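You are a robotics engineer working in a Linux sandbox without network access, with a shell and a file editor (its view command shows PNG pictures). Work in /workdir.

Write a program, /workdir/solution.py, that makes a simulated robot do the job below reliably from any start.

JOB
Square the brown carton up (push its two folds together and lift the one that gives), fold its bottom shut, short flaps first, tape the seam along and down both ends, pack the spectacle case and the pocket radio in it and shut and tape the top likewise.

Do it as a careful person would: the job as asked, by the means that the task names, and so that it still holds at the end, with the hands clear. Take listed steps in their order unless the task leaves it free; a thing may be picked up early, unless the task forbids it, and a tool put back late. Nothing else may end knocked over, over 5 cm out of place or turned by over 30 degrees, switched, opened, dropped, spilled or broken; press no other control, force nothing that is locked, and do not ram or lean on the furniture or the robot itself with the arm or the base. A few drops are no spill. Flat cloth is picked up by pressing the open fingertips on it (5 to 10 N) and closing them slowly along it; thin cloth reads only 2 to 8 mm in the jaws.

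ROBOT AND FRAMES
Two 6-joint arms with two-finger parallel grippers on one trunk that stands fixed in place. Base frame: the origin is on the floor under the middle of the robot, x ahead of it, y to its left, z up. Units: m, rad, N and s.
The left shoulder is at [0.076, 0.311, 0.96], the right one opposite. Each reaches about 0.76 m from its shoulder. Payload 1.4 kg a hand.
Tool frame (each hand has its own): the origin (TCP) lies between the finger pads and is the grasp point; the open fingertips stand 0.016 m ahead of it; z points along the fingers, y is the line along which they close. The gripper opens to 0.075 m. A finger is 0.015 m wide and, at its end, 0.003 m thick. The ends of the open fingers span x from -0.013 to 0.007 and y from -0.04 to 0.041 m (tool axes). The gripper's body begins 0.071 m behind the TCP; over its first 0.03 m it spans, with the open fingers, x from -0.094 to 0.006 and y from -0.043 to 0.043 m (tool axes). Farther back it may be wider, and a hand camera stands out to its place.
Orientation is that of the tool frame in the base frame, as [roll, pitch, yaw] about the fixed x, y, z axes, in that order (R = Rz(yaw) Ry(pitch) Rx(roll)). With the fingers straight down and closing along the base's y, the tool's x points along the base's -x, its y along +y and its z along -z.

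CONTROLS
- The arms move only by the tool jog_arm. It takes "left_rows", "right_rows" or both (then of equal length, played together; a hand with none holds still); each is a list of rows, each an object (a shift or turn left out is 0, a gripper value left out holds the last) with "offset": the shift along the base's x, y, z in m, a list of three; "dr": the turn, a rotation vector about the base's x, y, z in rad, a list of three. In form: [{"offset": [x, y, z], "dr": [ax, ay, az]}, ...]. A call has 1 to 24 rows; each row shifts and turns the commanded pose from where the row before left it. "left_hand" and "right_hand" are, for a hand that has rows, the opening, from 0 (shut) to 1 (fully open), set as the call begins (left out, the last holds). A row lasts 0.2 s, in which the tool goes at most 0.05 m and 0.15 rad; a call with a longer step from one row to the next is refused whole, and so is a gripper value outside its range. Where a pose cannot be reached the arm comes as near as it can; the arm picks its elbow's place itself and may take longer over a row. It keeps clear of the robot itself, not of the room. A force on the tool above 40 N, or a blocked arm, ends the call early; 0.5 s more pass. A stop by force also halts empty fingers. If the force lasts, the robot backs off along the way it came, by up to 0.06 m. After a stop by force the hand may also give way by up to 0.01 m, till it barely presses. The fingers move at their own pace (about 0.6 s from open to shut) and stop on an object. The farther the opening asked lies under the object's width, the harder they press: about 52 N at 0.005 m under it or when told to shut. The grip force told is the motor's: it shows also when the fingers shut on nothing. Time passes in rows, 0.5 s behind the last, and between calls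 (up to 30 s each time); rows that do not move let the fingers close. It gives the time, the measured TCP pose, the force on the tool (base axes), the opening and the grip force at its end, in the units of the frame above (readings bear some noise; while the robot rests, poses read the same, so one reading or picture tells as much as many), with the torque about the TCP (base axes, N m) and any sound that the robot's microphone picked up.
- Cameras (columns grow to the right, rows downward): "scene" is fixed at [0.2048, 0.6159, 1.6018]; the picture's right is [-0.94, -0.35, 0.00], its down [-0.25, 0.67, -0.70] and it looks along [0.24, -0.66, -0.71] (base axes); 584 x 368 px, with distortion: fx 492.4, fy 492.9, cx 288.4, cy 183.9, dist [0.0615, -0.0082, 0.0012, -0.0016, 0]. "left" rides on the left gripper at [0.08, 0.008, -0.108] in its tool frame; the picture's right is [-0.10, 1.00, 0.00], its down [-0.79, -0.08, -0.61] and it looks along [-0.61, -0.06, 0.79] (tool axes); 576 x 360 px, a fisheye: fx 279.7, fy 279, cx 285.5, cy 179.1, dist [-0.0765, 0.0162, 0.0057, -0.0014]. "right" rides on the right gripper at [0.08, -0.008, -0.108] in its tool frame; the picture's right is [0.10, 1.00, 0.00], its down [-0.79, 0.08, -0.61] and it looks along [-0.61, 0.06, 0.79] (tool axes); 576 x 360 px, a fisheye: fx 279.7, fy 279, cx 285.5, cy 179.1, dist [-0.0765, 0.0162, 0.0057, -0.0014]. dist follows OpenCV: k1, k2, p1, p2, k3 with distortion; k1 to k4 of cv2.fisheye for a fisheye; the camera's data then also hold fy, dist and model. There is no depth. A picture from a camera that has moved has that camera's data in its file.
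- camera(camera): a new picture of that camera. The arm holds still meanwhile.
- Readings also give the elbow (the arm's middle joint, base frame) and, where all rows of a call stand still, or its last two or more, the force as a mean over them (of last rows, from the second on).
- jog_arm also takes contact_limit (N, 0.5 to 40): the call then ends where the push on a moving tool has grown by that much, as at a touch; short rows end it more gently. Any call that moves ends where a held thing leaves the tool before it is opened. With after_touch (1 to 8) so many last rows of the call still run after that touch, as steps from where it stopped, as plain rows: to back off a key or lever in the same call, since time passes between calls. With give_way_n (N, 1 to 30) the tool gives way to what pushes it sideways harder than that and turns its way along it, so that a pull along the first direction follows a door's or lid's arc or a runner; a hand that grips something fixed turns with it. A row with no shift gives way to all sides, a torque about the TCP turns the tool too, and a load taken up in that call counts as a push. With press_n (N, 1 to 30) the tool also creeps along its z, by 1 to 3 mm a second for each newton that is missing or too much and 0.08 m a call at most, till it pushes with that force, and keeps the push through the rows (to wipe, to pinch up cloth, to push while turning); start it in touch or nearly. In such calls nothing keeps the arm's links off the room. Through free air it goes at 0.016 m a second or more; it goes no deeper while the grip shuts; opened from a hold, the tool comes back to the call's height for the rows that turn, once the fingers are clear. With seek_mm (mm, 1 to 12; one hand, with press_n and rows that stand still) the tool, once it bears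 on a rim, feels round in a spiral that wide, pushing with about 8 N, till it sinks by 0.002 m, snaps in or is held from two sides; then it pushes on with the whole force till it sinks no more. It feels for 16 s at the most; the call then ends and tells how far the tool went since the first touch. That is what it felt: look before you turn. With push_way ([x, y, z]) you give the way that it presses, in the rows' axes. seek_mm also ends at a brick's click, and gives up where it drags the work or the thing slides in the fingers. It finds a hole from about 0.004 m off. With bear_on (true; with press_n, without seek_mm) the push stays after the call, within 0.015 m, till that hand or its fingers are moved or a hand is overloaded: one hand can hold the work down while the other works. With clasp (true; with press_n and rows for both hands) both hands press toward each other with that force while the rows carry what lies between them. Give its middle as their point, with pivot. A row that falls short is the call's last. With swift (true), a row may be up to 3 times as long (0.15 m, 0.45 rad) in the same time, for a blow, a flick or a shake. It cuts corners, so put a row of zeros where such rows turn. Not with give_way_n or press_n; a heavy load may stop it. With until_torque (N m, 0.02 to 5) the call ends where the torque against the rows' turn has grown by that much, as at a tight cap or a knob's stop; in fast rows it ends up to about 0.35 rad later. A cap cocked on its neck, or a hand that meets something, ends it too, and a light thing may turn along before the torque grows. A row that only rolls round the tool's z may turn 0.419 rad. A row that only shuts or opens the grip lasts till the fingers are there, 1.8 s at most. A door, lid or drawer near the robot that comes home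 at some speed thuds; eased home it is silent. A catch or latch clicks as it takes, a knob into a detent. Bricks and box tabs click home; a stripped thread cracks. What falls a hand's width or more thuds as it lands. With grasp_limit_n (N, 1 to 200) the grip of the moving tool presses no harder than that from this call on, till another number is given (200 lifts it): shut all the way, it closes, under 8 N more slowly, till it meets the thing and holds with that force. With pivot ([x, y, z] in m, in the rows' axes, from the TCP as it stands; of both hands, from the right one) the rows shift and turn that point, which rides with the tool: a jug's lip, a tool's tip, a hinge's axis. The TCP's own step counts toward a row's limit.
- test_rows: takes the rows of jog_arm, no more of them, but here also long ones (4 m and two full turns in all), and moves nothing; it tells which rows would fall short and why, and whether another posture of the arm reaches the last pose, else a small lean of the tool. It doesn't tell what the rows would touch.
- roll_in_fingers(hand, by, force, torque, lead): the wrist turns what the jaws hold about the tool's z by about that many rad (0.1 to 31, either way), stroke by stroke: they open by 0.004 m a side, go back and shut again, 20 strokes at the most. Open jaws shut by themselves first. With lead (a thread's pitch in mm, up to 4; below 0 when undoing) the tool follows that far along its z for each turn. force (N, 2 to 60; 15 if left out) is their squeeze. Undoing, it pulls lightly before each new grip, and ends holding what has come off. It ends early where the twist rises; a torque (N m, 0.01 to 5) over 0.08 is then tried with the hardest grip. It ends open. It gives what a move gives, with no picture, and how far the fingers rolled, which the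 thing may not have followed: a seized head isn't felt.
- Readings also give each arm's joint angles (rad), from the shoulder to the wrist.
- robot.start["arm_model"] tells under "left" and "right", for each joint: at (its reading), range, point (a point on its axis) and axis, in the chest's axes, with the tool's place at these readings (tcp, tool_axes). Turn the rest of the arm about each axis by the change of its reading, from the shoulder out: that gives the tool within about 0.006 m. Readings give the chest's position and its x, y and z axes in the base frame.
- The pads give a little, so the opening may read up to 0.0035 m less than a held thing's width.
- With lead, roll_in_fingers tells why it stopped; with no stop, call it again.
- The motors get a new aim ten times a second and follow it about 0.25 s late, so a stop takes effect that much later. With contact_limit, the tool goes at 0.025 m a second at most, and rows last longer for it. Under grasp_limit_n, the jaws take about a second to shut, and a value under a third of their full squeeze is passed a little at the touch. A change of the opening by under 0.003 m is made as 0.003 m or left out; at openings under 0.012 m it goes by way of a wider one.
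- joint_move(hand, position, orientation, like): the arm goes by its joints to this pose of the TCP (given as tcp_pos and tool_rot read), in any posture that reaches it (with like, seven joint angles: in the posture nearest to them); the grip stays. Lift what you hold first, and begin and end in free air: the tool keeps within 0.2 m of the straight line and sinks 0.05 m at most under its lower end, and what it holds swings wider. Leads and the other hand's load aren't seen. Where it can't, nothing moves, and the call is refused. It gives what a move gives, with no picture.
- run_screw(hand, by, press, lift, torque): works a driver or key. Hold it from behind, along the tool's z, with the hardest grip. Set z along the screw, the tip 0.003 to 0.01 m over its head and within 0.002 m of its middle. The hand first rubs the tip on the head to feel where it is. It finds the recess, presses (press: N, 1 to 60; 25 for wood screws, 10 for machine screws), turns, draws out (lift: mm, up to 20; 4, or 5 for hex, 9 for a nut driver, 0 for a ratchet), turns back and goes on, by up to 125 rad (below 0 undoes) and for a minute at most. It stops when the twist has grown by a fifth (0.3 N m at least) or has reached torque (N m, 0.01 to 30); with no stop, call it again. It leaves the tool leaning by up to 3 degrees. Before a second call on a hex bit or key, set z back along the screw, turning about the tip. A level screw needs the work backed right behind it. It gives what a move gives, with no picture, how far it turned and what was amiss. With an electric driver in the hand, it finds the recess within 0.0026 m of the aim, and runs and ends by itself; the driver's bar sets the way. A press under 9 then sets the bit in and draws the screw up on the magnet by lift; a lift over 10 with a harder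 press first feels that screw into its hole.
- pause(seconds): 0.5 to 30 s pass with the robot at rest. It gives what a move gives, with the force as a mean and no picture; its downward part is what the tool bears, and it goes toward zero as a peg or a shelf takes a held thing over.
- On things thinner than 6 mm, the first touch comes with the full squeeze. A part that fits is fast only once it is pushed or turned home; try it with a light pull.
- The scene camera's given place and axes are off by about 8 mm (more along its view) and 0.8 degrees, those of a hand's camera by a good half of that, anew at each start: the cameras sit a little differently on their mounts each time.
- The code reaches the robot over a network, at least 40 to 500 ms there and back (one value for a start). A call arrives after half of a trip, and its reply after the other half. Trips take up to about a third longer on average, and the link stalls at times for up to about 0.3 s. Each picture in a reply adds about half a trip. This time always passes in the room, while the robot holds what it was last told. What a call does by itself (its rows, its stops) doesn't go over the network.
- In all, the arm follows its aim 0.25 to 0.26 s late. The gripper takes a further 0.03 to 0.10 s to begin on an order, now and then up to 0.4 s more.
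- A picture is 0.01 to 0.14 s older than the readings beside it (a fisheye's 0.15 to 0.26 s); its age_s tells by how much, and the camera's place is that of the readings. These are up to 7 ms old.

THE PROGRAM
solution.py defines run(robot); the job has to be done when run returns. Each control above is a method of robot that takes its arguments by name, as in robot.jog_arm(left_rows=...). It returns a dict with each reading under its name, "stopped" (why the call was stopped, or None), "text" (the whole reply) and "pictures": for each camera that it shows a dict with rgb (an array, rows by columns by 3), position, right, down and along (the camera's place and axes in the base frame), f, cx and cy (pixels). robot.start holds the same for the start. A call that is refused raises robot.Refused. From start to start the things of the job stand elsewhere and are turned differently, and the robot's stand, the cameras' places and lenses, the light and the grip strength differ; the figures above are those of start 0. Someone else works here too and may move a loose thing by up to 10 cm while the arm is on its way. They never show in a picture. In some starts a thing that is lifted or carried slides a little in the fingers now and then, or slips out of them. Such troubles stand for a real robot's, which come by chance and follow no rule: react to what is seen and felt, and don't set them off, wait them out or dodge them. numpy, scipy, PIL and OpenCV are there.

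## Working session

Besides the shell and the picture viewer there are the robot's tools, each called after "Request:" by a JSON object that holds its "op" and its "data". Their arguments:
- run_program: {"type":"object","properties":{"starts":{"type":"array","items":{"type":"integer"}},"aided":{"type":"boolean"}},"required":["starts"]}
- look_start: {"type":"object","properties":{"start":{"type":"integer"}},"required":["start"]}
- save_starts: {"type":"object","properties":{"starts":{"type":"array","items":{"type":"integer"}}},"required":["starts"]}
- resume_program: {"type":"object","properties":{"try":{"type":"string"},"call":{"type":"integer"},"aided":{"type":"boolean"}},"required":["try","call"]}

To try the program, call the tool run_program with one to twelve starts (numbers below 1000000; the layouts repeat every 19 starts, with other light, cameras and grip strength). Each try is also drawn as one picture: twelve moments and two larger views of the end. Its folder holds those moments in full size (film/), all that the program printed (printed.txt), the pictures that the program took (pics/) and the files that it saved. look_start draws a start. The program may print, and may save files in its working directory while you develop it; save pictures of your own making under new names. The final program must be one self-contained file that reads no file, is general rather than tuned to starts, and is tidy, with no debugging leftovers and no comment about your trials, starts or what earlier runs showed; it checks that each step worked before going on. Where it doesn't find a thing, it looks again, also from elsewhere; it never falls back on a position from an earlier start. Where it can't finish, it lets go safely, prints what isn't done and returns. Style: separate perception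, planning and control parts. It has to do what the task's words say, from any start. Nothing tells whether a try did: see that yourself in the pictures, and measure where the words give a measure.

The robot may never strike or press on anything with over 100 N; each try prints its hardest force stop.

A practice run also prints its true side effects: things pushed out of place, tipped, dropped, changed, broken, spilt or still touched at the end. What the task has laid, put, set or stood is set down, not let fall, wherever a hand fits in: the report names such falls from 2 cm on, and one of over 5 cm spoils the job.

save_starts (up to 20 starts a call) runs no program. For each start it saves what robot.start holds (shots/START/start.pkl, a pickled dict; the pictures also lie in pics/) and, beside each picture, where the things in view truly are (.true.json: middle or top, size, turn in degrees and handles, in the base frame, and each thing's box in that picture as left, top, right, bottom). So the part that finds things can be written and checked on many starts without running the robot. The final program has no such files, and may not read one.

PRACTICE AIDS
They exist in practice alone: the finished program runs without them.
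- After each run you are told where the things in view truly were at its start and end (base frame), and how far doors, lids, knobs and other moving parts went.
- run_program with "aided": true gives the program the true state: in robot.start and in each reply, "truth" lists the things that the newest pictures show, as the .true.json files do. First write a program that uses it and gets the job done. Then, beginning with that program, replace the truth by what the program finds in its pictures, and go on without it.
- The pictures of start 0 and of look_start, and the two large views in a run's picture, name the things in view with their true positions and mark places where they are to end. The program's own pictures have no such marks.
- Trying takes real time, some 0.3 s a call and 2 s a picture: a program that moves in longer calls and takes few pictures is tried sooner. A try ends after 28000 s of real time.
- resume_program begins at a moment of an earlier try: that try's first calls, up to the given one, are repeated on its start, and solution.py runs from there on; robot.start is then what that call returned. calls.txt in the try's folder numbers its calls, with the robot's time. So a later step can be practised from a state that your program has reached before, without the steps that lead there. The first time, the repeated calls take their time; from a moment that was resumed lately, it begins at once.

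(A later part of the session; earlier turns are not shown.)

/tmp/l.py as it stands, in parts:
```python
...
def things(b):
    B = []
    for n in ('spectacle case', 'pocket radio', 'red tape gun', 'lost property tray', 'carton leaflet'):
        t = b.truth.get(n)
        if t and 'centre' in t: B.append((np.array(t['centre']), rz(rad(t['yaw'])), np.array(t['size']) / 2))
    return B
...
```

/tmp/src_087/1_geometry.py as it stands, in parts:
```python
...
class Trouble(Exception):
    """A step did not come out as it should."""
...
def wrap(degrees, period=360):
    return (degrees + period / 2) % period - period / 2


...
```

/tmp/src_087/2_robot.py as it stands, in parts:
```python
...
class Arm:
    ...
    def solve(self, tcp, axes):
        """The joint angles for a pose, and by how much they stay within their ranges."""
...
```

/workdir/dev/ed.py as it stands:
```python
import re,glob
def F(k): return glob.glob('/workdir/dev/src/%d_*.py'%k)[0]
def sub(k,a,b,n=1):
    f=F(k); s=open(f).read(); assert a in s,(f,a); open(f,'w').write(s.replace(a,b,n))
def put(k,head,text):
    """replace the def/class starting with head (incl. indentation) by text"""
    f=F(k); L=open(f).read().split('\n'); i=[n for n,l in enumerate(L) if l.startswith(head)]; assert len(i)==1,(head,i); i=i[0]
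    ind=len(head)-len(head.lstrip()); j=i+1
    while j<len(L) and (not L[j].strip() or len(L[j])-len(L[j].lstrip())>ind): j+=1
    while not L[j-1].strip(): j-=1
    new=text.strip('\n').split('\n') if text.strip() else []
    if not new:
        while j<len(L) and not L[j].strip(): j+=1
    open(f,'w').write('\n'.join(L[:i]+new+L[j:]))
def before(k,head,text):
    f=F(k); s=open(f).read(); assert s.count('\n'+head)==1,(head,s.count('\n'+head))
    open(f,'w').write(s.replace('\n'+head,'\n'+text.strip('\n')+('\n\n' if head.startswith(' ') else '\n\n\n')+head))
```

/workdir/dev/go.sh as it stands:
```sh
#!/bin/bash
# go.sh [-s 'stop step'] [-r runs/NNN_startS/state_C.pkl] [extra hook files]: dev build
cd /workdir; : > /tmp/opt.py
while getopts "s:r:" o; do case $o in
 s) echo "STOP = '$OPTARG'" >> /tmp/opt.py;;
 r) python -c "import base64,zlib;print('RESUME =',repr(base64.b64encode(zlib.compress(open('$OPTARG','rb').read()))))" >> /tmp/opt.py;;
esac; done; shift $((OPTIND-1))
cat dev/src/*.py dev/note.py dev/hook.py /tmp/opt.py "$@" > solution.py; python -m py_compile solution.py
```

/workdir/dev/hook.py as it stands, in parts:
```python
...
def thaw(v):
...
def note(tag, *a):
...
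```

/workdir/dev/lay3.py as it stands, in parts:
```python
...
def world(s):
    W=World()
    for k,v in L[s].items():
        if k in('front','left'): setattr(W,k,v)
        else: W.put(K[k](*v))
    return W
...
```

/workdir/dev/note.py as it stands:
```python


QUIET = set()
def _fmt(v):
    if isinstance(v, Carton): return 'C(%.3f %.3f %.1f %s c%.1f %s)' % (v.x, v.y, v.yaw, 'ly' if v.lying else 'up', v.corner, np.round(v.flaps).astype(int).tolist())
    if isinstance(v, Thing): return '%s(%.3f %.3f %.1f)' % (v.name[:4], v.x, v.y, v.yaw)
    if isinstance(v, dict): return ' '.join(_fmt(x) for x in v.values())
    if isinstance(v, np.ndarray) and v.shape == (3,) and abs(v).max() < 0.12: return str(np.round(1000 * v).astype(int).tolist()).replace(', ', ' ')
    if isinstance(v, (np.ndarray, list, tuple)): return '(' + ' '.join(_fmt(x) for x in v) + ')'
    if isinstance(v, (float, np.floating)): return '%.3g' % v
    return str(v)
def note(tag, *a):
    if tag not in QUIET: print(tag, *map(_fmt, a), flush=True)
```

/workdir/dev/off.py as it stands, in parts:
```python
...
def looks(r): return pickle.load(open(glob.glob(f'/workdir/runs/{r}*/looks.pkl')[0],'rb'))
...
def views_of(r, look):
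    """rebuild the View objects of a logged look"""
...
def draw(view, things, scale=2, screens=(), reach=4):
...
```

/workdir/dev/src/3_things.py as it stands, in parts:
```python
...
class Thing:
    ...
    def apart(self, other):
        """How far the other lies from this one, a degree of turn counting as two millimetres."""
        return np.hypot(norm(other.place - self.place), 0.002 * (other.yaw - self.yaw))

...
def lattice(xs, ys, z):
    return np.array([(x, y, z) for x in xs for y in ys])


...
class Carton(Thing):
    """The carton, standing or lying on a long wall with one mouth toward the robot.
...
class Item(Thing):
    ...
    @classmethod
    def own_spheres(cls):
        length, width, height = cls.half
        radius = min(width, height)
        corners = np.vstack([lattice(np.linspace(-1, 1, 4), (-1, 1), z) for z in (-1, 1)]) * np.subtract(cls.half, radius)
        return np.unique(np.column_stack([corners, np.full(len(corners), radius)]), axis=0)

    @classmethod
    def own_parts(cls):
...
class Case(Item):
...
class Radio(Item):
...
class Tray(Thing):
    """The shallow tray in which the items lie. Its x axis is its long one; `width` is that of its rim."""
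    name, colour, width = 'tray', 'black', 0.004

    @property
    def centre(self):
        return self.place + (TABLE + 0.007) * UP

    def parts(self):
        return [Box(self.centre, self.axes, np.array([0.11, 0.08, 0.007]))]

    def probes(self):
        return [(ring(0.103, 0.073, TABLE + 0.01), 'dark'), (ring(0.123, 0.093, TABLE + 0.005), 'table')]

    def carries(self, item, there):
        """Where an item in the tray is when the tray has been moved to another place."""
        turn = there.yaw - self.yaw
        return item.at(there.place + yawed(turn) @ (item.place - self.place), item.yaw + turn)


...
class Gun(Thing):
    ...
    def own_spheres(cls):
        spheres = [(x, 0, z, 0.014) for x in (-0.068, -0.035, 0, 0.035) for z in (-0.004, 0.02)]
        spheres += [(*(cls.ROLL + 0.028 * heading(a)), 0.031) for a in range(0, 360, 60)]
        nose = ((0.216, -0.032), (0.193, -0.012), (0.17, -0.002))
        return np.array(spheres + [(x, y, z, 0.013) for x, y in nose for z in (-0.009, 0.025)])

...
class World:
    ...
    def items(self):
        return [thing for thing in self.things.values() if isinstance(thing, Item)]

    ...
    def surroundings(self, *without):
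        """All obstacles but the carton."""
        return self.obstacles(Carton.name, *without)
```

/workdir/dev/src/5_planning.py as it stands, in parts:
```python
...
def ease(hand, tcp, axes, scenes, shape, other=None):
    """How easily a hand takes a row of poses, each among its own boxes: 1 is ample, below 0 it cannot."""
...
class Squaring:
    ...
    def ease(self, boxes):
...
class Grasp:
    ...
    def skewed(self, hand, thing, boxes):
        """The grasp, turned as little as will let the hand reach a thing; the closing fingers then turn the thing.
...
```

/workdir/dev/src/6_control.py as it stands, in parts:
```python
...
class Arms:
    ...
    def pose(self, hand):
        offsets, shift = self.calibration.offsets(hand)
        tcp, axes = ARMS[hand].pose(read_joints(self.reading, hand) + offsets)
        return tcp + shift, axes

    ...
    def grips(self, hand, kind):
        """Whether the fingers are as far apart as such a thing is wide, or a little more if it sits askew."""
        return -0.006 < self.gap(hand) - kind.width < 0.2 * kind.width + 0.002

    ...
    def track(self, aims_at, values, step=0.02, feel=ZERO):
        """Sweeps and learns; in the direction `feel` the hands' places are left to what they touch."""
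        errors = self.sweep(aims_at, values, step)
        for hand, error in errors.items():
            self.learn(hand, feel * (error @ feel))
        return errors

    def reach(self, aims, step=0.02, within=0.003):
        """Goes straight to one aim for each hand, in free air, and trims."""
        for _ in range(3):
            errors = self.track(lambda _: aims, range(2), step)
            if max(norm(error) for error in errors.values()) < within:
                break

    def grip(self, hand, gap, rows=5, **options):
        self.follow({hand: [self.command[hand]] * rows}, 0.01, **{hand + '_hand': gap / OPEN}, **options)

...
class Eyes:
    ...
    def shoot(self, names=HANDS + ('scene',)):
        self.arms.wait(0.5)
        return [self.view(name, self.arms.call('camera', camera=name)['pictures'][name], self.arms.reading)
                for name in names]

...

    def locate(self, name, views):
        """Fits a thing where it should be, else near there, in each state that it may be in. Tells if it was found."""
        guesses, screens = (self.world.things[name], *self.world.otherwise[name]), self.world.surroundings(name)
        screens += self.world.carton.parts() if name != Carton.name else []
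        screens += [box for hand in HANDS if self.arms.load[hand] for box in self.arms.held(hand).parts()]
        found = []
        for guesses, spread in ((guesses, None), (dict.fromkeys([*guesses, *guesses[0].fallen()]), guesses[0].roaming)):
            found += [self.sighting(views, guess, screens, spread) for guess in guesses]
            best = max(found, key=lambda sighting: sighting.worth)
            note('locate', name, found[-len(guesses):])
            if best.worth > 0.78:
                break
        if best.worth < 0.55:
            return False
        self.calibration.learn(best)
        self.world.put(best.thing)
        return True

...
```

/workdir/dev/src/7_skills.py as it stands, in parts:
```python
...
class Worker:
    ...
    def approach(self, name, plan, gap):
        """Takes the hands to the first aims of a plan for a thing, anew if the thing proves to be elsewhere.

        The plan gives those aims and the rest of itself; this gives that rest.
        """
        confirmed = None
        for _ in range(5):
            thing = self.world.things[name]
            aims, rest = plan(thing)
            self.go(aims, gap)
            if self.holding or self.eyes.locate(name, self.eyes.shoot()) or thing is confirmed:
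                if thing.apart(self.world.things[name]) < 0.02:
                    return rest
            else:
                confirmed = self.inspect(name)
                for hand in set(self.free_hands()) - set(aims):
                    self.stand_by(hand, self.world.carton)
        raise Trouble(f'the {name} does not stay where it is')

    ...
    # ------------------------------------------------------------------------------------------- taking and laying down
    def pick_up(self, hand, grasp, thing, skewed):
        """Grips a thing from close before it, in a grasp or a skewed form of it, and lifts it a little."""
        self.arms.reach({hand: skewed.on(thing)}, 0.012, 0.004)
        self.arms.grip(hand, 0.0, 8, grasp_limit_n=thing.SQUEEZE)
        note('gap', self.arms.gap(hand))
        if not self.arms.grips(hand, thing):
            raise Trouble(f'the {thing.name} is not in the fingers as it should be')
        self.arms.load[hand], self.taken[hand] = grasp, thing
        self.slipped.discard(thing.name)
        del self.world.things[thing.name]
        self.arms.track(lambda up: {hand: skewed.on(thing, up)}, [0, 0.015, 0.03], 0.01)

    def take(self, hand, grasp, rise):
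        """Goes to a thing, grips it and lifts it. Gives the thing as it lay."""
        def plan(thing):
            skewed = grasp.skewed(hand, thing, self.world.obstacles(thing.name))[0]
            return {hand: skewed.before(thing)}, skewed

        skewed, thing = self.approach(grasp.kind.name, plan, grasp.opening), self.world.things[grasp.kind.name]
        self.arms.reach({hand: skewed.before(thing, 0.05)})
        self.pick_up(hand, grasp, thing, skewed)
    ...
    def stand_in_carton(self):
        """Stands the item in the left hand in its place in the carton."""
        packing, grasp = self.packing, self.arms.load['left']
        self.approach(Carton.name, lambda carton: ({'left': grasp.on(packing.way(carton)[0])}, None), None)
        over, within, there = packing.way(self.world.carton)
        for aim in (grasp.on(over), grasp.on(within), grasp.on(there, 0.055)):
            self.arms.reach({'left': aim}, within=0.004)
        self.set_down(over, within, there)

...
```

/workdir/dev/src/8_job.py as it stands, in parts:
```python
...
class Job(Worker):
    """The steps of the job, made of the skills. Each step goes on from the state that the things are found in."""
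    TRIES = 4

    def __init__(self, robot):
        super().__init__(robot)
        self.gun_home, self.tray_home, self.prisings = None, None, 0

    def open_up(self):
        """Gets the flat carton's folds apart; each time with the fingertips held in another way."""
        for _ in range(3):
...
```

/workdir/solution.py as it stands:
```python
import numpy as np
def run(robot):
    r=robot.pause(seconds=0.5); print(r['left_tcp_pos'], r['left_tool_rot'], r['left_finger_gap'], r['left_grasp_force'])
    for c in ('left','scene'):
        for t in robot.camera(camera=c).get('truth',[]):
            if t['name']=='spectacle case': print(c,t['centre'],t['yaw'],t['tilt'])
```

Request:
{"op": "resume_program", "data": {"try": "096_start83", "call": 429, "aided": true}}

```text
start 83: the program ran to its end; ended at 661 s after 3 calls; force stops 0; side effects: found tray was pushed out of place; found case is still touched; picture: runs/097_start83/film.png
truly, at the start (base frame, m): brown carton middle [0.471, -0.179, 0.737], turned -89.0 degrees; spectacle case middle [0.583, 0.137, 0.757], turned -141.0 degrees; brown carton inside top [0.431, -0.18, 0.813], turned -89.0 degrees; pocket radio middle [0.518, 0.088, 0.77], turned -55.0 degrees; brown carton front bottom flap middle [0.387, -0.18, 0.737], turned to 0.0 degrees (shut 90.0, open 0.0); brown carton left bottom flap middle [0.39, -0.145, 0.743], turned to 0.0 degrees (shut 90.0, open 0.0); brown carton back bottom flap middle [0.39, -0.33, 0.746], turned to 0.0 degrees (shut 90.0, open 0.0); brown carton left wall middle [0.47, -0.144, 0.743], turned to 2.0 degrees (shut 90.0, open 0.0); brown carton back wall middle [0.474, -0.329, 0.746], turned to 178.0 degrees (shut 90.0, open 0.0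); brown carton left top flap middle [0.55, -0.142, 0.743], turned to 0.0 degrees (shut 90.0, open 0.0); brown carton front top flap middle [0.555, -0.177, 0.737], turned to 0.0 degrees (shut 90.0, open 0.0); brown carton back top flap middle [0.557, -0.327, 0.746], turned to 0.0 degrees (shut 90.0, open 0.0)
truly, at the end (base frame, m): brown carton middle [0.483, -0.07, 0.782], turned -54.0 degrees; spectacle case middle [0.578, 0.225, 0.811], turned -142.0 degrees; pocket radio middle [0.496, 0.177, 0.77], turned -56.0 degrees; lost property tray middle [0.528, 0.199, 0.742], turned -142.0 degrees; brown carton back top flap middle [0.363, -0.165, 0.866], turned to 0.3 degrees (shut 90.0, open 0.0); brown carton back wall middle [0.362, -0.165, 0.782], turned to 92.6 degrees (shut 90.0, open 0.0); brown carton right top flap middle [0.488, -0.208, 0.862], turned to -0.0 degrees (shut 90.0, open 0.0); brown carton front top flap middle [0.484, -0.07, 0.866], turned to -1.0 degrees (shut 90.0, open 0.0); brown carton right wall middle [0.488, -0.208, 0.782], turned to 87.4 degrees (shut 90.0, open 0.0); brown carton back bottom flap middle [0.393, -0.143, 0.737], turned to 90.4 degrees (shut 90.0, open 0.0); brown carton left top flap middle [0.358, -0.027, 0.862], turned to 0.0 degrees (shut 90.0, open 0.0); brown carton right bottom flap middle [0.465, -0.178, 0.743], turned to 93.2 degrees (shut 90.0, open 0.0); brown carton left wall middle [0.358, -0.027, 0.782], turned to 87.4 degrees (shut 90.0, open 0.0); brown carton front bottom flap middle [0.452, -0.092, 0.737], turned to 90.4 degrees (shut 90.0, open 0.0); brown carton left bottom flap middle [0.381, -0.057, 0.743], turned to 94.2 degrees (shut 90.0, open 0.0); red tape gun middle [0.489, -0.533, 0.764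], turned 37.0 degrees
truly, parts that move: brown carton front bottom flap turns from 90 (shut) to 0 (open) degrees: 0 at the start, -2.5 to 90.5 on the way, 90.4 at the end; brown carton left bottom flap turns from 90 (shut) to 0 (open) degrees: 0 at the start, 0 to 160.8 on the way, 94.2 at the end; brown carton back bottom flap turns from 90 (shut) to 0 (open) degrees: 0 at the start, -8.6 to 90.5 on the way, 90.4 at the end; brown carton left wall turns from 90 (shut) to 0 (open) degrees: 2 at the start, 2 to 135 on the way, 87.4 at the end; brown carton back wall turns from 90 (shut) to 0 (open) degrees: 178 at the start, 45 to 178 on the way, 92.6 at the end; brown carton left top flap turns from 90 (shut) to 0 (open) degrees: 0 at the start, 0 to 0 on the way, 0 at the end; brown carton front top flap turns from 90 (shut) to 0 (open) degrees: 0 at the start, -9.1 to 4.4 on the way, -1 at the end; brown carton back top flap turns from 90 (shut) to 0 (open) degrees: 0 at the start, -1.1 to 0.9 on the way, 0.3 at the end
[0.5983, 0.2019, 0.8515] [-3.02, 0.831, 2.34] 0.0519 21.2
left [0.578, 0.225, 0.811] -142.0 26
scene [0.578, 0.225, 0.811] -142.0 26
```

Request:
{"op": "resume_program", "data": {"try": "096_start83", "call": 427, "aided": true}}

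```text
start 83: the program ran to its end; ended at 657 s after 3 calls; force stops 0; side effects: found tray was pushed out of place; found tray is still touched; found case is still touched; picture: runs/098_start83/film.png
truly, at the start (base frame, m): brown carton middle [0.471, -0.179, 0.737], turned -89.0 degrees; spectacle case middle [0.583, 0.137, 0.757], turned -141.0 degrees; brown carton inside top [0.431, -0.18, 0.813], turned -89.0 degrees; pocket radio middle [0.518, 0.088, 0.77], turned -55.0 degrees; brown carton front bottom flap middle [0.387, -0.18, 0.737], turned to 0.0 degrees (shut 90.0, open 0.0); brown carton left bottom flap middle [0.39, -0.145, 0.743], turned to 0.0 degrees (shut 90.0, open 0.0); brown carton back bottom flap middle [0.39, -0.33, 0.746], turned to 0.0 degrees (shut 90.0, open 0.0); brown carton left wall middle [0.47, -0.144, 0.743], turned to 2.0 degrees (shut 90.0, open 0.0); brown carton back wall middle [0.474, -0.329, 0.746], turned to 178.0 degrees (shut 90.0, open 0.0); brown carton left top flap middle [0.55, -0.142, 0.743], turned to 0.0 degrees (shut 90.0, open 0.0); brown carton front top flap middle [0.555, -0.177, 0.737], turned to 0.0 degrees (shut 90.0, open 0.0); brown carton back top flap middle [0.557, -0.327, 0.746], turned to 0.0 degrees (shut 90.0, open 0.0)
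truly, at the end (base frame, m): brown carton middle [0.483, -0.07, 0.782], turned -54.0 degrees; spectacle case middle [0.579, 0.231, 0.758], turned -143.0 degrees; pocket radio middle [0.507, 0.177, 0.77], turned -55.0 degrees; lost property tray middle [0.539, 0.198, 0.742], turned -143.0 degrees; brown carton back top flap middle [0.363, -0.165, 0.866], turned to 0.3 degrees (shut 90.0, open 0.0); brown carton back wall middle [0.362, -0.165, 0.782], turned to 92.6 degrees (shut 90.0, open 0.0); brown carton right top flap middle [0.488, -0.208, 0.862], turned to -0.0 degrees (shut 90.0, open 0.0); brown carton right wall middle [0.488, -0.208, 0.782], turned to 87.4 degrees (shut 90.0, open 0.0); brown carton back bottom flap middle [0.393, -0.143, 0.737], turned to 90.4 degrees (shut 90.0, open 0.0); brown carton front top flap middle [0.484, -0.07, 0.866], turned to -1.0 degrees (shut 90.0, open 0.0); brown carton left top flap middle [0.358, -0.027, 0.862], turned to 0.0 degrees (shut 90.0, open 0.0); brown carton right bottom flap middle [0.465, -0.178, 0.743], turned to 93.2 degrees (shut 90.0, open 0.0); brown carton front bottom flap middle [0.452, -0.092, 0.737], turned to 90.4 degrees (shut 90.0, open 0.0); brown carton left wall middle [0.358, -0.027, 0.782], turned to 87.4 degrees (shut 90.0, open 0.0); red tape gun middle [0.489, -0.533, 0.764], turned 37.0 degrees
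truly, parts that move: brown carton front bottom flap turns from 90 (shut) to 0 (open) degrees: 0 at the start, -2.5 to 90.5 on the way, 90.4 at the end; brown carton left bottom flap turns from 90 (shut) to 0 (open) degrees: 0 at the start, 0 to 160.8 on the way, 94.2 at the end; brown carton back bottom flap turns from 90 (shut) to 0 (open) degrees: 0 at the start, -8.6 to 90.5 on the way, 90.4 at the end; brown carton left wall turns from 90 (shut) to 0 (open) degrees: 2 at the start, 2 to 135 on the way, 87.4 at the end; brown carton back wall turns from 90 (shut) to 0 (open) degrees: 178 at the start, 45 to 178 on the way, 92.6 at the end; brown carton left top flap turns from 90 (shut) to 0 (open) degrees: 0 at the start, 0 to 0 on the way, 0 at the end; brown carton front top flap turns from 90 (shut) to 0 (open) degrees: 0 at the start, -9.1 to 4.4 on the way, -1 at the end; brown carton back top flap turns from 90 (shut) to 0 (open) degrees: 0 at the start, -1.1 to 0.9 on the way, 0.3 at the end
[0.602, 0.2031, 0.7721] [-3.027, 0.836, 2.334] 0.0549 22.7
left [0.579, 0.231, 0.758] -143.0 2
scene [0.579, 0.231, 0.758] -143.0 2
```

```bash
cd /workdir; for d in runs/0[6-9]*; do [ -f $d/detail.txt ] && g=$(grep '^gap' $d/detail.txt | awk '{printf "%s ", $2}') && [ -n "$g" ] && echo "${d#runs/} $g"; done | awk '{s=$1; for(i=2;i<=NF;i++) if($i>0.0225||$i<0.021) s=s" "$i; print s}' | awk 'NF>1' | paste -sd'|' | fold -w 220
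python - <<'E'
import pickle,numpy as np
L=pickle.load(open('/workdir/dev/layouts.pkl','rb')); print(type(L), (list(L.items()) if isinstance(L,dict) else L)[0])
E
```

```text
075_start10 0.0518 0.03|075_start14 0.0523 0.0298|075_start15 0.0551 0.0298|075_start17 0.0516 0.03|077_start12 0.0521|077_start3 0.0525 0.052|078_start16 0.0521 0.03|078_start2 0.0519 0.0297|078_start9 0.0523 0.0296|081
_start9 0.0523 0.0296 0.0605|082_start19 0.0522 0.0302|082_start23 0.0525 0.0297|082_start24 0.0524 0.0299 0.0299|082_start25 0.0553 0.0298|083_start9 0.0519 0 0.0296|084_start9 0.0523 0.0589 0.0296|085_start27 0.0552 0.
0301|085_start30 0.0522 0.03|085_start31 0.0535 0.0297|085_start32 0.0525 0.0298|087_start33 0.055 0.03|087_start34 0.0525 0.0297|087_start36 0.0525 0.0297|087_start37 0.0527 0.0299|087_start45 0.0524 0.0298|087_start48 
0.0522 0.0297|095_start20 0.053 0.0298|095_start21 0.0524 0.0298|095_start22 0.053 0.0299|095_start28 0.0525 0.0299|095_start35 0.0517 0.0298|095_start64 0.0557 0.0299|096_start38 0.0518 0.0297|096_start42 0.0536 0.0298|
096_start43 0.0522 0.0298|096_start53 0.0525 0.0301|096_start67 0.0518 0.0299|096_start83 0.0552 0.0297
<class 'dict'> (0, {'carton': (np.float64(0.48137214438174597), np.float64(-0.15528754755265842), -121.0), 'tape gun': (np.float64(0.42116073768103396), np.float64(-0.6070501349073615), -3.0), 'spectacle case': (0.456, 0.22, 90.0), 'pocket radio': (0.538, 0.217, 86.0), 'tray': (0.496, 0.218, 88.0), 'leaflet': (np.float64(0.7304999999999999), np.float64(-0.213), -90.0), 'front': np.float64(0.30000000000000016), 'left': np.float64(0.43799999999999994)})
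```

```bash
cd /workdir; cat > /tmp/f2.py <<'E'
exec(open('dev/off.py').read())
L=pickle.load(open('/workdir/dev/layouts.pkl','rb'))
for k,l in L.items():
    t=Tray(*l['tray']); c=Case(*l['spectacle case']); r=Radio(*l['pocket radio'])
    print(k,'case',((c.place-t.place)@t.axes)[:2].round(3),round(wrap(c.yaw-t.yaw,180)),'radio',((r.place-t.place)@t.axes)[:2].round(3),round(wrap(r.yaw-t.yaw,180)),end=' | ' if k%2==0 else '\n')
print()
for p in PACKINGS[Case][::2]+PACKINGS[Radio][::2]+PACKINGS[FlatRadio][::2]:
    a=p.grasp.on(p.kind(0,0,0)); tcp,ax=a.pose(); P=tcp+np.array([(0.007,0,0.016),(-0.013,0,0.016),(-0.022,0,0),(-0.043,0,-0.02)])@ax.T
    print(p.kind.__name__,tcp.round(4),(P[:,2]-TABLE).round(4),P[:,0].round(3))
E
python /tmp/f2.py; python - <<'E'
import json,glob
f=glob.glob('/workdir/shots/0/pics/*scene*.true.json')+glob.glob('/workdir/shots/0/*scene*.true.json')
for t in json.load(open(f[0])):
    if any(w in t['name'] for w in ('tray','case','radio')): print(t)
E
```

```text
0 case [0.001 0.04 ] 2 radio [ 0.    -0.042] -2 | 1 case [-0.    0.04] 2 radio [-0.    -0.041] -2
2 case [-0.    0.04] 2 radio [ 0.001 -0.042] -2 | 3 case [-0.    0.04] 2 radio [ 0.    -0.042] -2
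4 case [0.001 0.04 ] 2 radio [ 0.    -0.042] -2 | 5 case [-0.    0.04] 2 radio [-0.    -0.042] -2
6 case [-0.    0.04] 2 radio [-0.    -0.041] -2 | 7 case [0.   0.04] 2 radio [ 0.    -0.041] -2
8 case [0.   0.04] 2 radio [ 0.    -0.042] -2 | 9 case [0.   0.04] 2 radio [-0.    -0.042] -2
10 case [-0.007 -0.042] 2 radio [-0.006  0.042] -3 | 11 case [-0.003 -0.037] 1 radio [-0.     0.045] -3
12 case [-0.002 -0.041] 0 radio [0.002 0.041] -4 | 13 case [0.005 0.036] 0 radio [ 0.003 -0.046] -1
14 case [-0.002  0.037] 2 radio [-0.003 -0.046] -3 | 15 case [-0.004  0.037] 2 radio [-0.004 -0.047] -3
16 case [-0.001 -0.042] 0 radio [0.001 0.042] -4 | 17 case [ 0.003 -0.041] 5 radio [0.    0.043] 1
18 case [-0.002  0.033] 1 radio [-0.004 -0.049] -5 | 
Case [0.038 0.    0.762] [0.0102 0.0227 0.0408 0.0696] [0.043 0.058 0.055 0.059]
Case [0.038 0.    0.762] [0.0106 0.0245 0.0423 0.0713] [0.044 0.058 0.054 0.055]
Case [0.038 0.    0.762] [0.0112 0.0263 0.0436 0.0726] [0.045 0.059 0.052 0.051]
Radio [0.025 0.    0.783] [0.0312 0.0437 0.0618 0.0906] [0.03  0.045 0.042 0.046]
Radio [0.025 0.    0.783] [0.0316 0.0455 0.0633 0.0923] [0.031 0.045 0.041 0.042]
Radio [0.025 0.    0.783] [0.0322 0.0473 0.0646 0.0936] [0.032 0.046 0.039 0.038]
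FlatRadio [0.025 0.    0.762] [0.0102 0.0227 0.0408 0.0696] [0.03  0.045 0.042 0.046]
FlatRadio [0.025 0.    0.762] [0.0106 0.0245 0.0423 0.0713] [0.031 0.045 0.041 0.042]
FlatRadio [0.025 0.    0.762] [0.0112 0.0263 0.0436 0.0726] [0.032 0.046 0.039 0.038]Traceback (most recent call last):
  File "<stdin>", line 4, in <module>
  File "<stdin>", line 4, in <genexpr>
TypeError: string indices must be integers, not 'str'
```

```bash
cd /workdir; awk '/^#678/,/roll/' runs/096_start83/detail.txt | cut -c1-230 | head -20; cat > /tmp/g1.py <<'E'
exec(open('dev/off.py').read())
r='096_start83'; L=looks(r); rows=[]
for k,l in enumerate(L):
    if l['call'] in (700,715):
        V,cal=views_of(r,l); nxt=thaw(L[k+1]['world']).carton; prev=thaw(l['world']).carton
        rows.append(np.hstack([cv2.resize(draw(v,[nxt,prev],1,reach=0),(520,325)) for v in V]))
cv2.imwrite('/tmp/v.png',np.vstack(rows))
E
python /tmp/g1.py
```

```text
#678 t=1024 taping the top
place taping_place 0.513 (0.503 -0.0891 -38.2) 0.148
  #683 look ok 0.72/4.8 0.72/4.8 tape(0.438 -0.595 37.8) ERR -2 -3 z0.764 y0.8 t0 
gap 0.0219
  #700 look ok 0.56/5.3 0.50/11.0 C(0.539 -0.113 -35.4 up c90.3 [92, 83, 51, 29]) ERR 34 -24 z0.782 y0.7 t90 c=90 b:-/90/-/90 t:99/87/46/52
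  #705 look NO 0.49/7.8 0.25/5.8 C(0.539 -0.113 -35.4 up c90.3 [92, 83, 51, 29]) ERR 34 -24 z0.782 y0.7 t90 c=90 b:-/90/90/90 t:99/87/46/52
  #710 look ok 0.66/5.9 0.27/7.4 C(0.496 -0.087 -36.3 up c90.3 [92, 82, 51, 28]) ERR -8 2 z0.782 y-0.2 t90 c=90 b:-/90/-/90 t:99/87/46/52
  #715 look ok 0.62/7.1 0.30/6.9 C(0.541 -0.116 -35.3 up c90.3 [92, 84, 51, 31]) ERR 37 -27 z0.782 y0.8 t90 c=90 b:-/90/-/90 t:99/87/46/52
  #720 look NO 0.41/13.8 0.21/5.9 C(0.541 -0.116 -35.3 up c90.3 [92, 84, 51, 31]) ERR 37 -27 z0.782 y0.8 t90 c=90 b:-/90/90/90 t:99/87/46/52
  #725 look ok 0.65/6.0 0.51/6.6 C(0.497 -0.088 -36.5 up c90.3 [92, 82, 51, 44]) ERR -8 1 z0.782 y-0.4 t90 c=90 b:-/90/-/90 t:99/87/46/52
  #730 look NO 0.63/12.2 0.44/5.2 C(0.497 -0.088 -36.5 up c90.3 [92, 82, 51, 44]) ERR -8 1 z0.782 y-0.4 t90 c=90 b:-/90/-/90 t:99/87/46/52
pressing [-6 3 -3]
roll (0.17 -0.02 80) [4 1 3] [0 0 0] (0 -1 0) (2 1 -3) 
```

View /tmp/v.png

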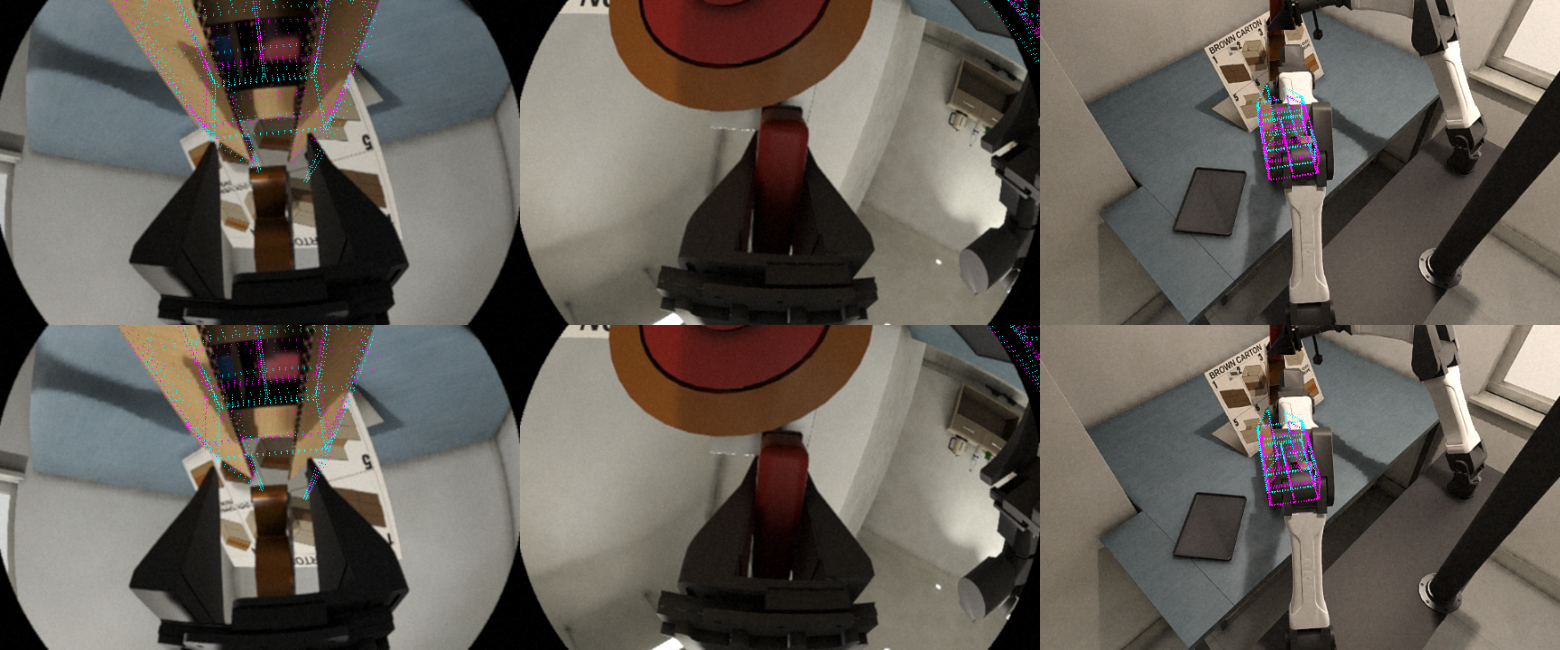

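```bash
cd /workdir; grep -h 'look.* tray(' runs/08[2-9]*/detail.txt runs/09[56]*/detail.txt | awk '{$1="";$2="";print}' | sed 's/tray([^)]*)//; s/ z0.7[0-9]*//; s/ t0//' | paste -sd'|' | fold -w 230
cd dev; cat > /tmp/e.py <<'E'
from ed import *
sub(6,'''    def locate(self, name, views):
        """Fits a thing where it should be, else near there, in each state that it may be in. Tells if it was found."""
        guesses, screens = (self.world.things[name], *self.world.otherwise[name]), self.world.surroundings(name)
''','''    def locate(self, name, views, wary=False):
        """Fits a thing where it should be, else near there, in each state that it may be in. Tells if it was found.

        A wary look takes more proof for the thing being elsewhere than where it should be.
        """
        guesses, screens = (self.world.things[name], *self.world.otherwise[name]), self.world.surroundings(name)
''')
sub(6,'''        if best.worth < 0.55:
            return False''','''        if best.worth < (0.72 if wary and best.thing.apart(self.world.things[name]) >= 0.02 else 0.55):
            return False''')
sub(7,'''self.eyes.locate(name, self.eyes.shoot()) or thing is confirmed''','''self.eyes.locate(name, self.eyes.shoot(), wary=True) or thing is confirmed''')
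sub(3,'''    def own_spheres(cls):
        length, width, height = cls.half
        radius = min(width, height)
        corners = np.vstack([lattice(np.linspace(-1, 1, 4), (-1, 1), z) for z in (-1, 1)]) * np.subtract(cls.half, radius)
        return np.unique(np.column_stack([corners, np.full(len(corners), radius)]), axis=0)
''','''    def own_spheres(cls):
        """Spheres round the item, and round where it may droop to in the fingers."""
        radius = min(cls.half[1:])
        length, width, height = np.subtract(cls.half, radius)
        centres = np.vstack([lattice(np.linspace(-length, length, 4), {-width, width}, z) for z in (height, -height - 0.04)])
        return np.column_stack([centres, np.full(len(centres), radius)])
''')
put(7,'    def pick_up(','''    def pick_up(self, hand, grasp, thing, skewed):
        """Grips a thing from close before it, in a grasp or a skewed form of it, and lifts it a little.

        If the fingers prove to have caught the tray's rim as well, they grip higher.
        """
        for higher in (0.0, 0.006, 0.011):
            if higher:
                self.arms.grip(hand, grasp.opening)
            self.arms.reach({hand: skewed.on(thing, higher)}, 0.012, 0.004)
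            self.arms.grip(hand, 0.0, 8, grasp_limit_n=thing.SQUEEZE)
            note('gap', self.arms.gap(hand))
            if not (isinstance(thing, Item) and 0.002 < self.arms.gap(hand) - thing.width < 2 * Tray.width):
                break
        if not self.arms.grips(hand, thing):
            raise Trouble(f'the {thing.name} is not in the fingers as it should be')
        self.arms.load[hand], self.taken[hand] = replace(grasp, point=grasp.point + higher / 2 * UP), thing
        self.slipped.discard(thing.name)
        del self.world.things[thing.name]
        self.arms.track(lambda up: {hand: skewed.on(thing, higher + up)}, [0, 0.015, 0.03], 0.01)
''')
sub(7,'''        self.approach(Carton.name, lambda carton: ({'left': grasp.on(packing.way(carton)[0])}, None), None)''',
'''        self.approach(Carton.name, lambda carton: ({'left': grasp.on(packing.way(carton)[0], 0.05)}, None), None)''')
E
PYTHONPATH=. python /tmp/e.py; cd ..; cat > /tmp/f3.py <<'E'
exec(open('dev/off.py').read())
for K in (Case,Radio,FlatRadio): print(K.__name__,len(K.own_spheres()),K.own_spheres()[:,2:].min(0),K.own_spheres()[:,2].max())
# is the high station within reach wherever the others are?
rng=np.random.default_rng(0); bad=0; n=0
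for _ in range(300):
    c=Carton(rng.uniform(.38,.52),rng.uniform(-.22,-.05),rng.uniform(-75,-35),lying=False,shut=True)
    for K in (Case,Radio):
        for p in PACKINGS[K]:
            e=p.ease(p.way(c),[])
            if e>0.2:
                n+=1; m=ARMS['left'].solve(*p.grasp.on(p.way(c)[0],0.05).pose())[1]; bad+=m<0.05
print(n,bad)
E
python /tmp/f3.py
```

```text
  ok 0.76/5.7 0.76/5.7  ERR 2 -1 y1.5|  ok 0.66/5.8,0.63/5.9 0.66/5.8,0.66/5.8  ERR 2 2 y0.6|  ok 0.82/4.5  ERR 0 9 y-0.7|  ok 0.76/4.5,0.77/4.5 0.76/4.5,0.76/4.5  ERR -0 7 y-1.2|  ok 0.70/5.3 0.70/5.3  ERR 6 -0 y-1.2|  ok 0.77/5.
3,0.76/5.3 0.77/5.3,0.77/5.3  ERR 8 2 y-1.4|  ok 0.80/3.9  ERR 12 9 y-1.0|  ok 0.58/4.0,0.58/4.0 0.58/4.0,0.58/4.0  ERR 4 2 y-1.0|  ok 0.60/5.4 0.60/5.4  ERR 9 5 y0.2|  ok 0.65/5.5,0.54/5.8 0.64/5.5,0.65/5.5  ERR 10 9 y0.0|  ok 0.
68/4.4 0.68/4.4  ERR 9 9 y0.2|  ok 0.62/4.4,0.61/4.4 0.62/4.4,0.62/4.4  ERR 9 7 y-0.2|  ok 0.83/4.9  ERR 6 -1 y-0.2|  ok 0.82/5.1,0.36/6.4  ERR 10 -0 y0.1|  ok 0.71/5.6 0.71/5.6  ERR 0 3 y0.1|  ok 0.72/5.7,0.72/5.7 0.73/5.7,0.72/5
.7  ERR 1 5 y0.5|  ok 0.64/4.6 0.64/4.6  ERR -0 8 y0.2|  ok 0.62/4.6,0.62/4.6 0.62/4.6,0.62/4.6  ERR -2 5 y-1.2|  ok 0.75/5.7 0.75/5.7  ERR 3 5 y0.4|  ok 0.78/5.9,0.70/5.9  ERR 1 10 y-0.0|  ok 0.74/5.8 0.74/5.8  ERR 0 -1 y-0.3|  o
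k 0.62/6.3,0.29/6.5 0.39/8.1,0.24/9.2  ERR 5 1 y0.9|  ok 0.71/4.9 0.71/4.9  ERR 4 5 y-0.1|  ok 0.67/4.7,0.31/10.2 0.67/4.7,0.67/4.7  ERR 2 2 y-1.0|  ok 0.66/5.9 0.66/5.9  ERR 18 2 y-0.1|  ok 0.78/5.8,0.23/8.5 0.78/5.8,0.78/5.8  ER
R 15 8 y0.1|  ok 0.70/4.3 0.69/4.3  ERR 8 7 y-1.3|  ok 0.60/4.3,0.26/5.9 0.60/4.3,0.60/4.3  ERR 8 4 y-1.2|  ok 0.62/5.3 0.62/5.3  ERR 5 3 y0.1|  ok 0.72/6.3,0.12/11.6 0.72/6.3,0.36/8.6  ERR 4 9 y-0.8|  ok 0.86/4.8  ERR 8 10 y-0.6|
  ok 0.80/3.9,0.21/6.4  ERR 6 2 y-0.3|  ok 0.76/5.4 0.76/5.4  ERR 14 10 y1.1|  ok 0.81/5.8,0.29/6.0  ERR 11 11 y0.8|  ok 0.75/4.6 0.75/4.6  ERR 12 13 y-0.1|  ok 0.74/4.2,0.73/4.2 0.74/4.2,0.74/4.2  ERR 14 12 y-0.3|  ok 0.83/5.0  E
RR -3 6 y0.1|  ok 0.81/5.2,0.09/6.3  ERR -4 12 y-0.5|  ok 0.74/4.3 0.74/4.3  ERR -10 12 y0.7|  ok 0.56/4.7,0.12/5.1 0.56/4.7,0.55/4.7  ERR -6 8 y-0.2|  ok 0.71/5.4 0.70/5.4  ERR 0 4 y-0.8|  ok 0.72/5.4,0.71/5.4 0.72/5.4,0.72/5.4  
ERR 2 5 y-0.3|  ok 0.69/4.1 0.69/4.1  ERR -2 4 y-0.0|  NO 0.51/4.3,0.11/50.1 0.51/4.3,0.51/4.3  ERR -7 -1 y-1.3|  ok 0.76/4.0,0.76/4.0 0.76/4.0,0.76/4.0  ERR -3 5 y-0.3|  ok 0.75/5.5 0.75/5.5  ERR 3 -1 y-0.4|  ok 0.83/5.6,0.06/7.0
  ERR 5 1 y-0.2|  ok 0.66/4.2 0.66/4.2  ERR 2 1 y-0.1|  ok 0.59/3.9,0.23/50.1 0.61/3.9,0.59/3.9  ERR 2 0 y-0.9|  NO 0.42/6.3 0.42/6.3  ERR -1 2 y2.2|  ok 0.72/6.0 0.73/5.9  ERR -1 5 y0.8|  NO 0.45/6.3 0.45/6.3  ERR -1 5 y0.8|  ok 
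0.62/5.8,0.33/6.3 0.65/5.8,0.65/5.8  ERR -3 8 y0.1|  ok 0.56/4.4 0.55/4.4  ERR -10 7 y-0.2|  ok 0.67/4.3 0.67/4.3  ERR -8 7 y-0.7|  NO 0.49/4.7,0.23/4.5 0.51/4.7,0.49/4.7  ERR -12 5 y-0.8|  ok 0.75/4.9,0.16/5.3 0.76/4.7,0.73/4.8  
ERR -8 3 y-0.3
Case 16 [-0.04   0.018] 0.0
Radio 8 [-0.0535  0.015 ] 0.013500000000000002
FlatRadio 16 [-0.04   0.015] 0.0
1548 2
```

```bash
cd /workdir/dev; cat > /tmp/e.py <<'E'
from ed import *
sub(7,"grasp.point + higher / 2 * UP","grasp.point + higher * UP")
sub(3,"    name, colour, width = 'tray', 'black', 0.004\n","    name, colour, width, PLAIN = 'tray', 'black', 0.004, 0.88\n")
sub(8,"    TRIES = 4","    TRIES = 5")
E
PYTHONPATH=. python /tmp/e.py; cd ..; dev/go.sh -r runs/096_start83/state_417.pkl -s 'folding the top'
```

```text
(no output)
```

Request:
{"op": "resume_program", "data": {"try": "096_start83", "call": 417, "aided": true}}

```text
start 83: the program ran to its end; ended at 743 s after 70 calls; force stops 0; side effects: found tray was pushed out of place; picture: runs/099_start83/film.png
truly, at the start (base frame, m): brown carton middle [0.471, -0.179, 0.737], turned -89.0 degrees; spectacle case middle [0.583, 0.137, 0.757], turned -141.0 degrees; brown carton inside top [0.431, -0.18, 0.813], turned -89.0 degrees; pocket radio middle [0.518, 0.088, 0.77], turned -55.0 degrees; brown carton front bottom flap middle [0.387, -0.18, 0.737], turned to 0.0 degrees (shut 90.0, open 0.0); brown carton left bottom flap middle [0.39, -0.145, 0.743], turned to 0.0 degrees (shut 90.0, open 0.0); brown carton back bottom flap middle [0.39, -0.33, 0.746], turned to 0.0 degrees (shut 90.0, open 0.0); brown carton left wall middle [0.47, -0.144, 0.743], turned to 2.0 degrees (shut 90.0, open 0.0); brown carton back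 wall middle [0.474, -0.329, 0.746], turned to 178.0 degrees (shut 90.0, open 0.0); brown carton left top flap middle [0.55, -0.142, 0.743], turned to 0.0 degrees (shut 90.0, open 0.0); brown carton front top flap middle [0.555, -0.177, 0.737], turned to 0.0 degrees (shut 90.0, open 0.0); brown carton back top flap middle [0.557, -0.327, 0.746], turned to 0.0 degrees (shut 90.0, open 0.0)
truly, at the end (base frame, m): brown carton middle [0.486, -0.071, 0.782], turned -54.0 degrees; spectacle case middle [0.469, -0.127, 0.76], turned -142.0 degrees; brown carton inside top [0.424, -0.116, 0.743], turned -54.0 degrees; pocket radio middle [0.424, -0.171, 0.773], turned -42.0 degrees; brown carton front top flap middle [0.487, -0.07, 0.866], turned to -1.0 degrees (shut 90.0, open 0.0); brown carton left top flap middle [0.36, -0.028, 0.862], turned to 0.0 degrees (shut 90.0, open 0.0); brown carton back top flap middle [0.366, -0.166, 0.866], turned to 0.3 degrees (shut 90.0, open 0.0); brown carton right top flap middle [0.492, -0.209, 0.862], turned to -0.2 degrees (shut 90.0, open 0.0); brown carton left wall middle [0.36, -0.028, 0.782], turned to 87.4 degrees (shut 90.0, open 0.0); brown carton back wall middle [0.366, -0.166, 0.782], turned to 92.6 degrees (shut 90.0, open 0.0); brown carton left bottom flap middle [0.384, -0.058, 0.741], turned to 90.0 degrees (shut 90.0, open 0.0); brown carton front bottom flap middle [0.455, -0.093, 0.737], turned to 90.3 degrees (shut 90.0, open 0.0); brown carton right wall middle [0.492, -0.209, 0.782], turned to 87.4 degrees (shut 90.0, open 0.0); brown carton back bottom flap middle [0.397, -0.144, 0.737], turned to 90.3 degrees (shut 90.0, open 0.0); brown carton right bottom flap middle [0.468, -0.179, 0.741], turned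 to 90.0 degrees (shut 90.0, open 0.0); red tape gun middle [0.489, -0.533, 0.764], turned 37.0 degrees
truly, parts that move: brown carton front bottom flap turns from 90 (shut) to 0 (open) degrees: 0 at the start, -2.5 to 90.5 on the way, 90.3 at the end; brown carton left bottom flap turns from 90 (shut) to 0 (open) degrees: 0 at the start, 0 to 160.8 on the way, 90 at the end; brown carton back bottom flap turns from 90 (shut) to 0 (open) degrees: 0 at the start, -8.6 to 90.5 on the way, 90.3 at the end; brown carton left wall turns from 90 (shut) to 0 (open) degrees: 2 at the start, 2 to 135 on the way, 87.4 at the end; brown carton back wall turns from 90 (shut) to 0 (open) degrees: 178 at the start, 45 to 178 on the way, 92.6 at the end; brown carton left top flap turns from 90 (shut) to 0 (open) degrees: 0 at the start, 0 to 0 on the way, 0 at the end; brown carton front top flap turns from 90 (shut) to 0 (open) degrees: 0 at the start, -9.1 to 4.4 on the way, -1 at the end; brown carton back top flap turns from 90 (shut) to 0 (open) degrees: 0 at the start, -1.1 to 0.9 on the way, 0.3 at the end
#417 packing the  #455 packing the  #487 folding the  end #487 t=743 cpu=5
```

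```bash
cd /workdir; grep -E 'gap|look' runs/099_start83/detail.txt | cut -c1-150; dev/go.sh
```

```text
  #423 look ok 0.89/9.7 spec(0.569 0.235 -50.5) ERR -5 5 z0.757 y-0.5 t0 
gap 0.0549
gap 0.0531
  #438 look ok 0.88/5.3 C(0.424 -0.115 -52.1 up c90.1 [3, 8, -2, 0]) ERR 1 2 z0.782 y2.2 t90 c=87 b:94/93/90/90 t:0/-0/-1/0
  #455 look ok 0.70/6.7,0.88/6.8 spec(0.465 -0.125 -52.4) ERR -4 2 z0.760 y-0.4 t0 
  #461 look ok 0.98/9.5 pock(0.506 0.172 -53.6) ERR -1 -4 z0.770 y0.4 t0 
gap 0.0297
  #472 look ok 0.73/5.7 0.73/5.7 C(0.428 -0.117 -52.6 up c90.1 [-1, 3, -2, 2]) ERR 2 1 z0.782 y1.3 t90 c=87 b:90/90/90/90 t:0/-0/-1/0
  #487 look ok 1.01/6.3,0.96/6.4,0.61/6.4 pock(0.421 -0.171 -42.3) ERR -3 -0 z0.773 y-0.3 t0 
```

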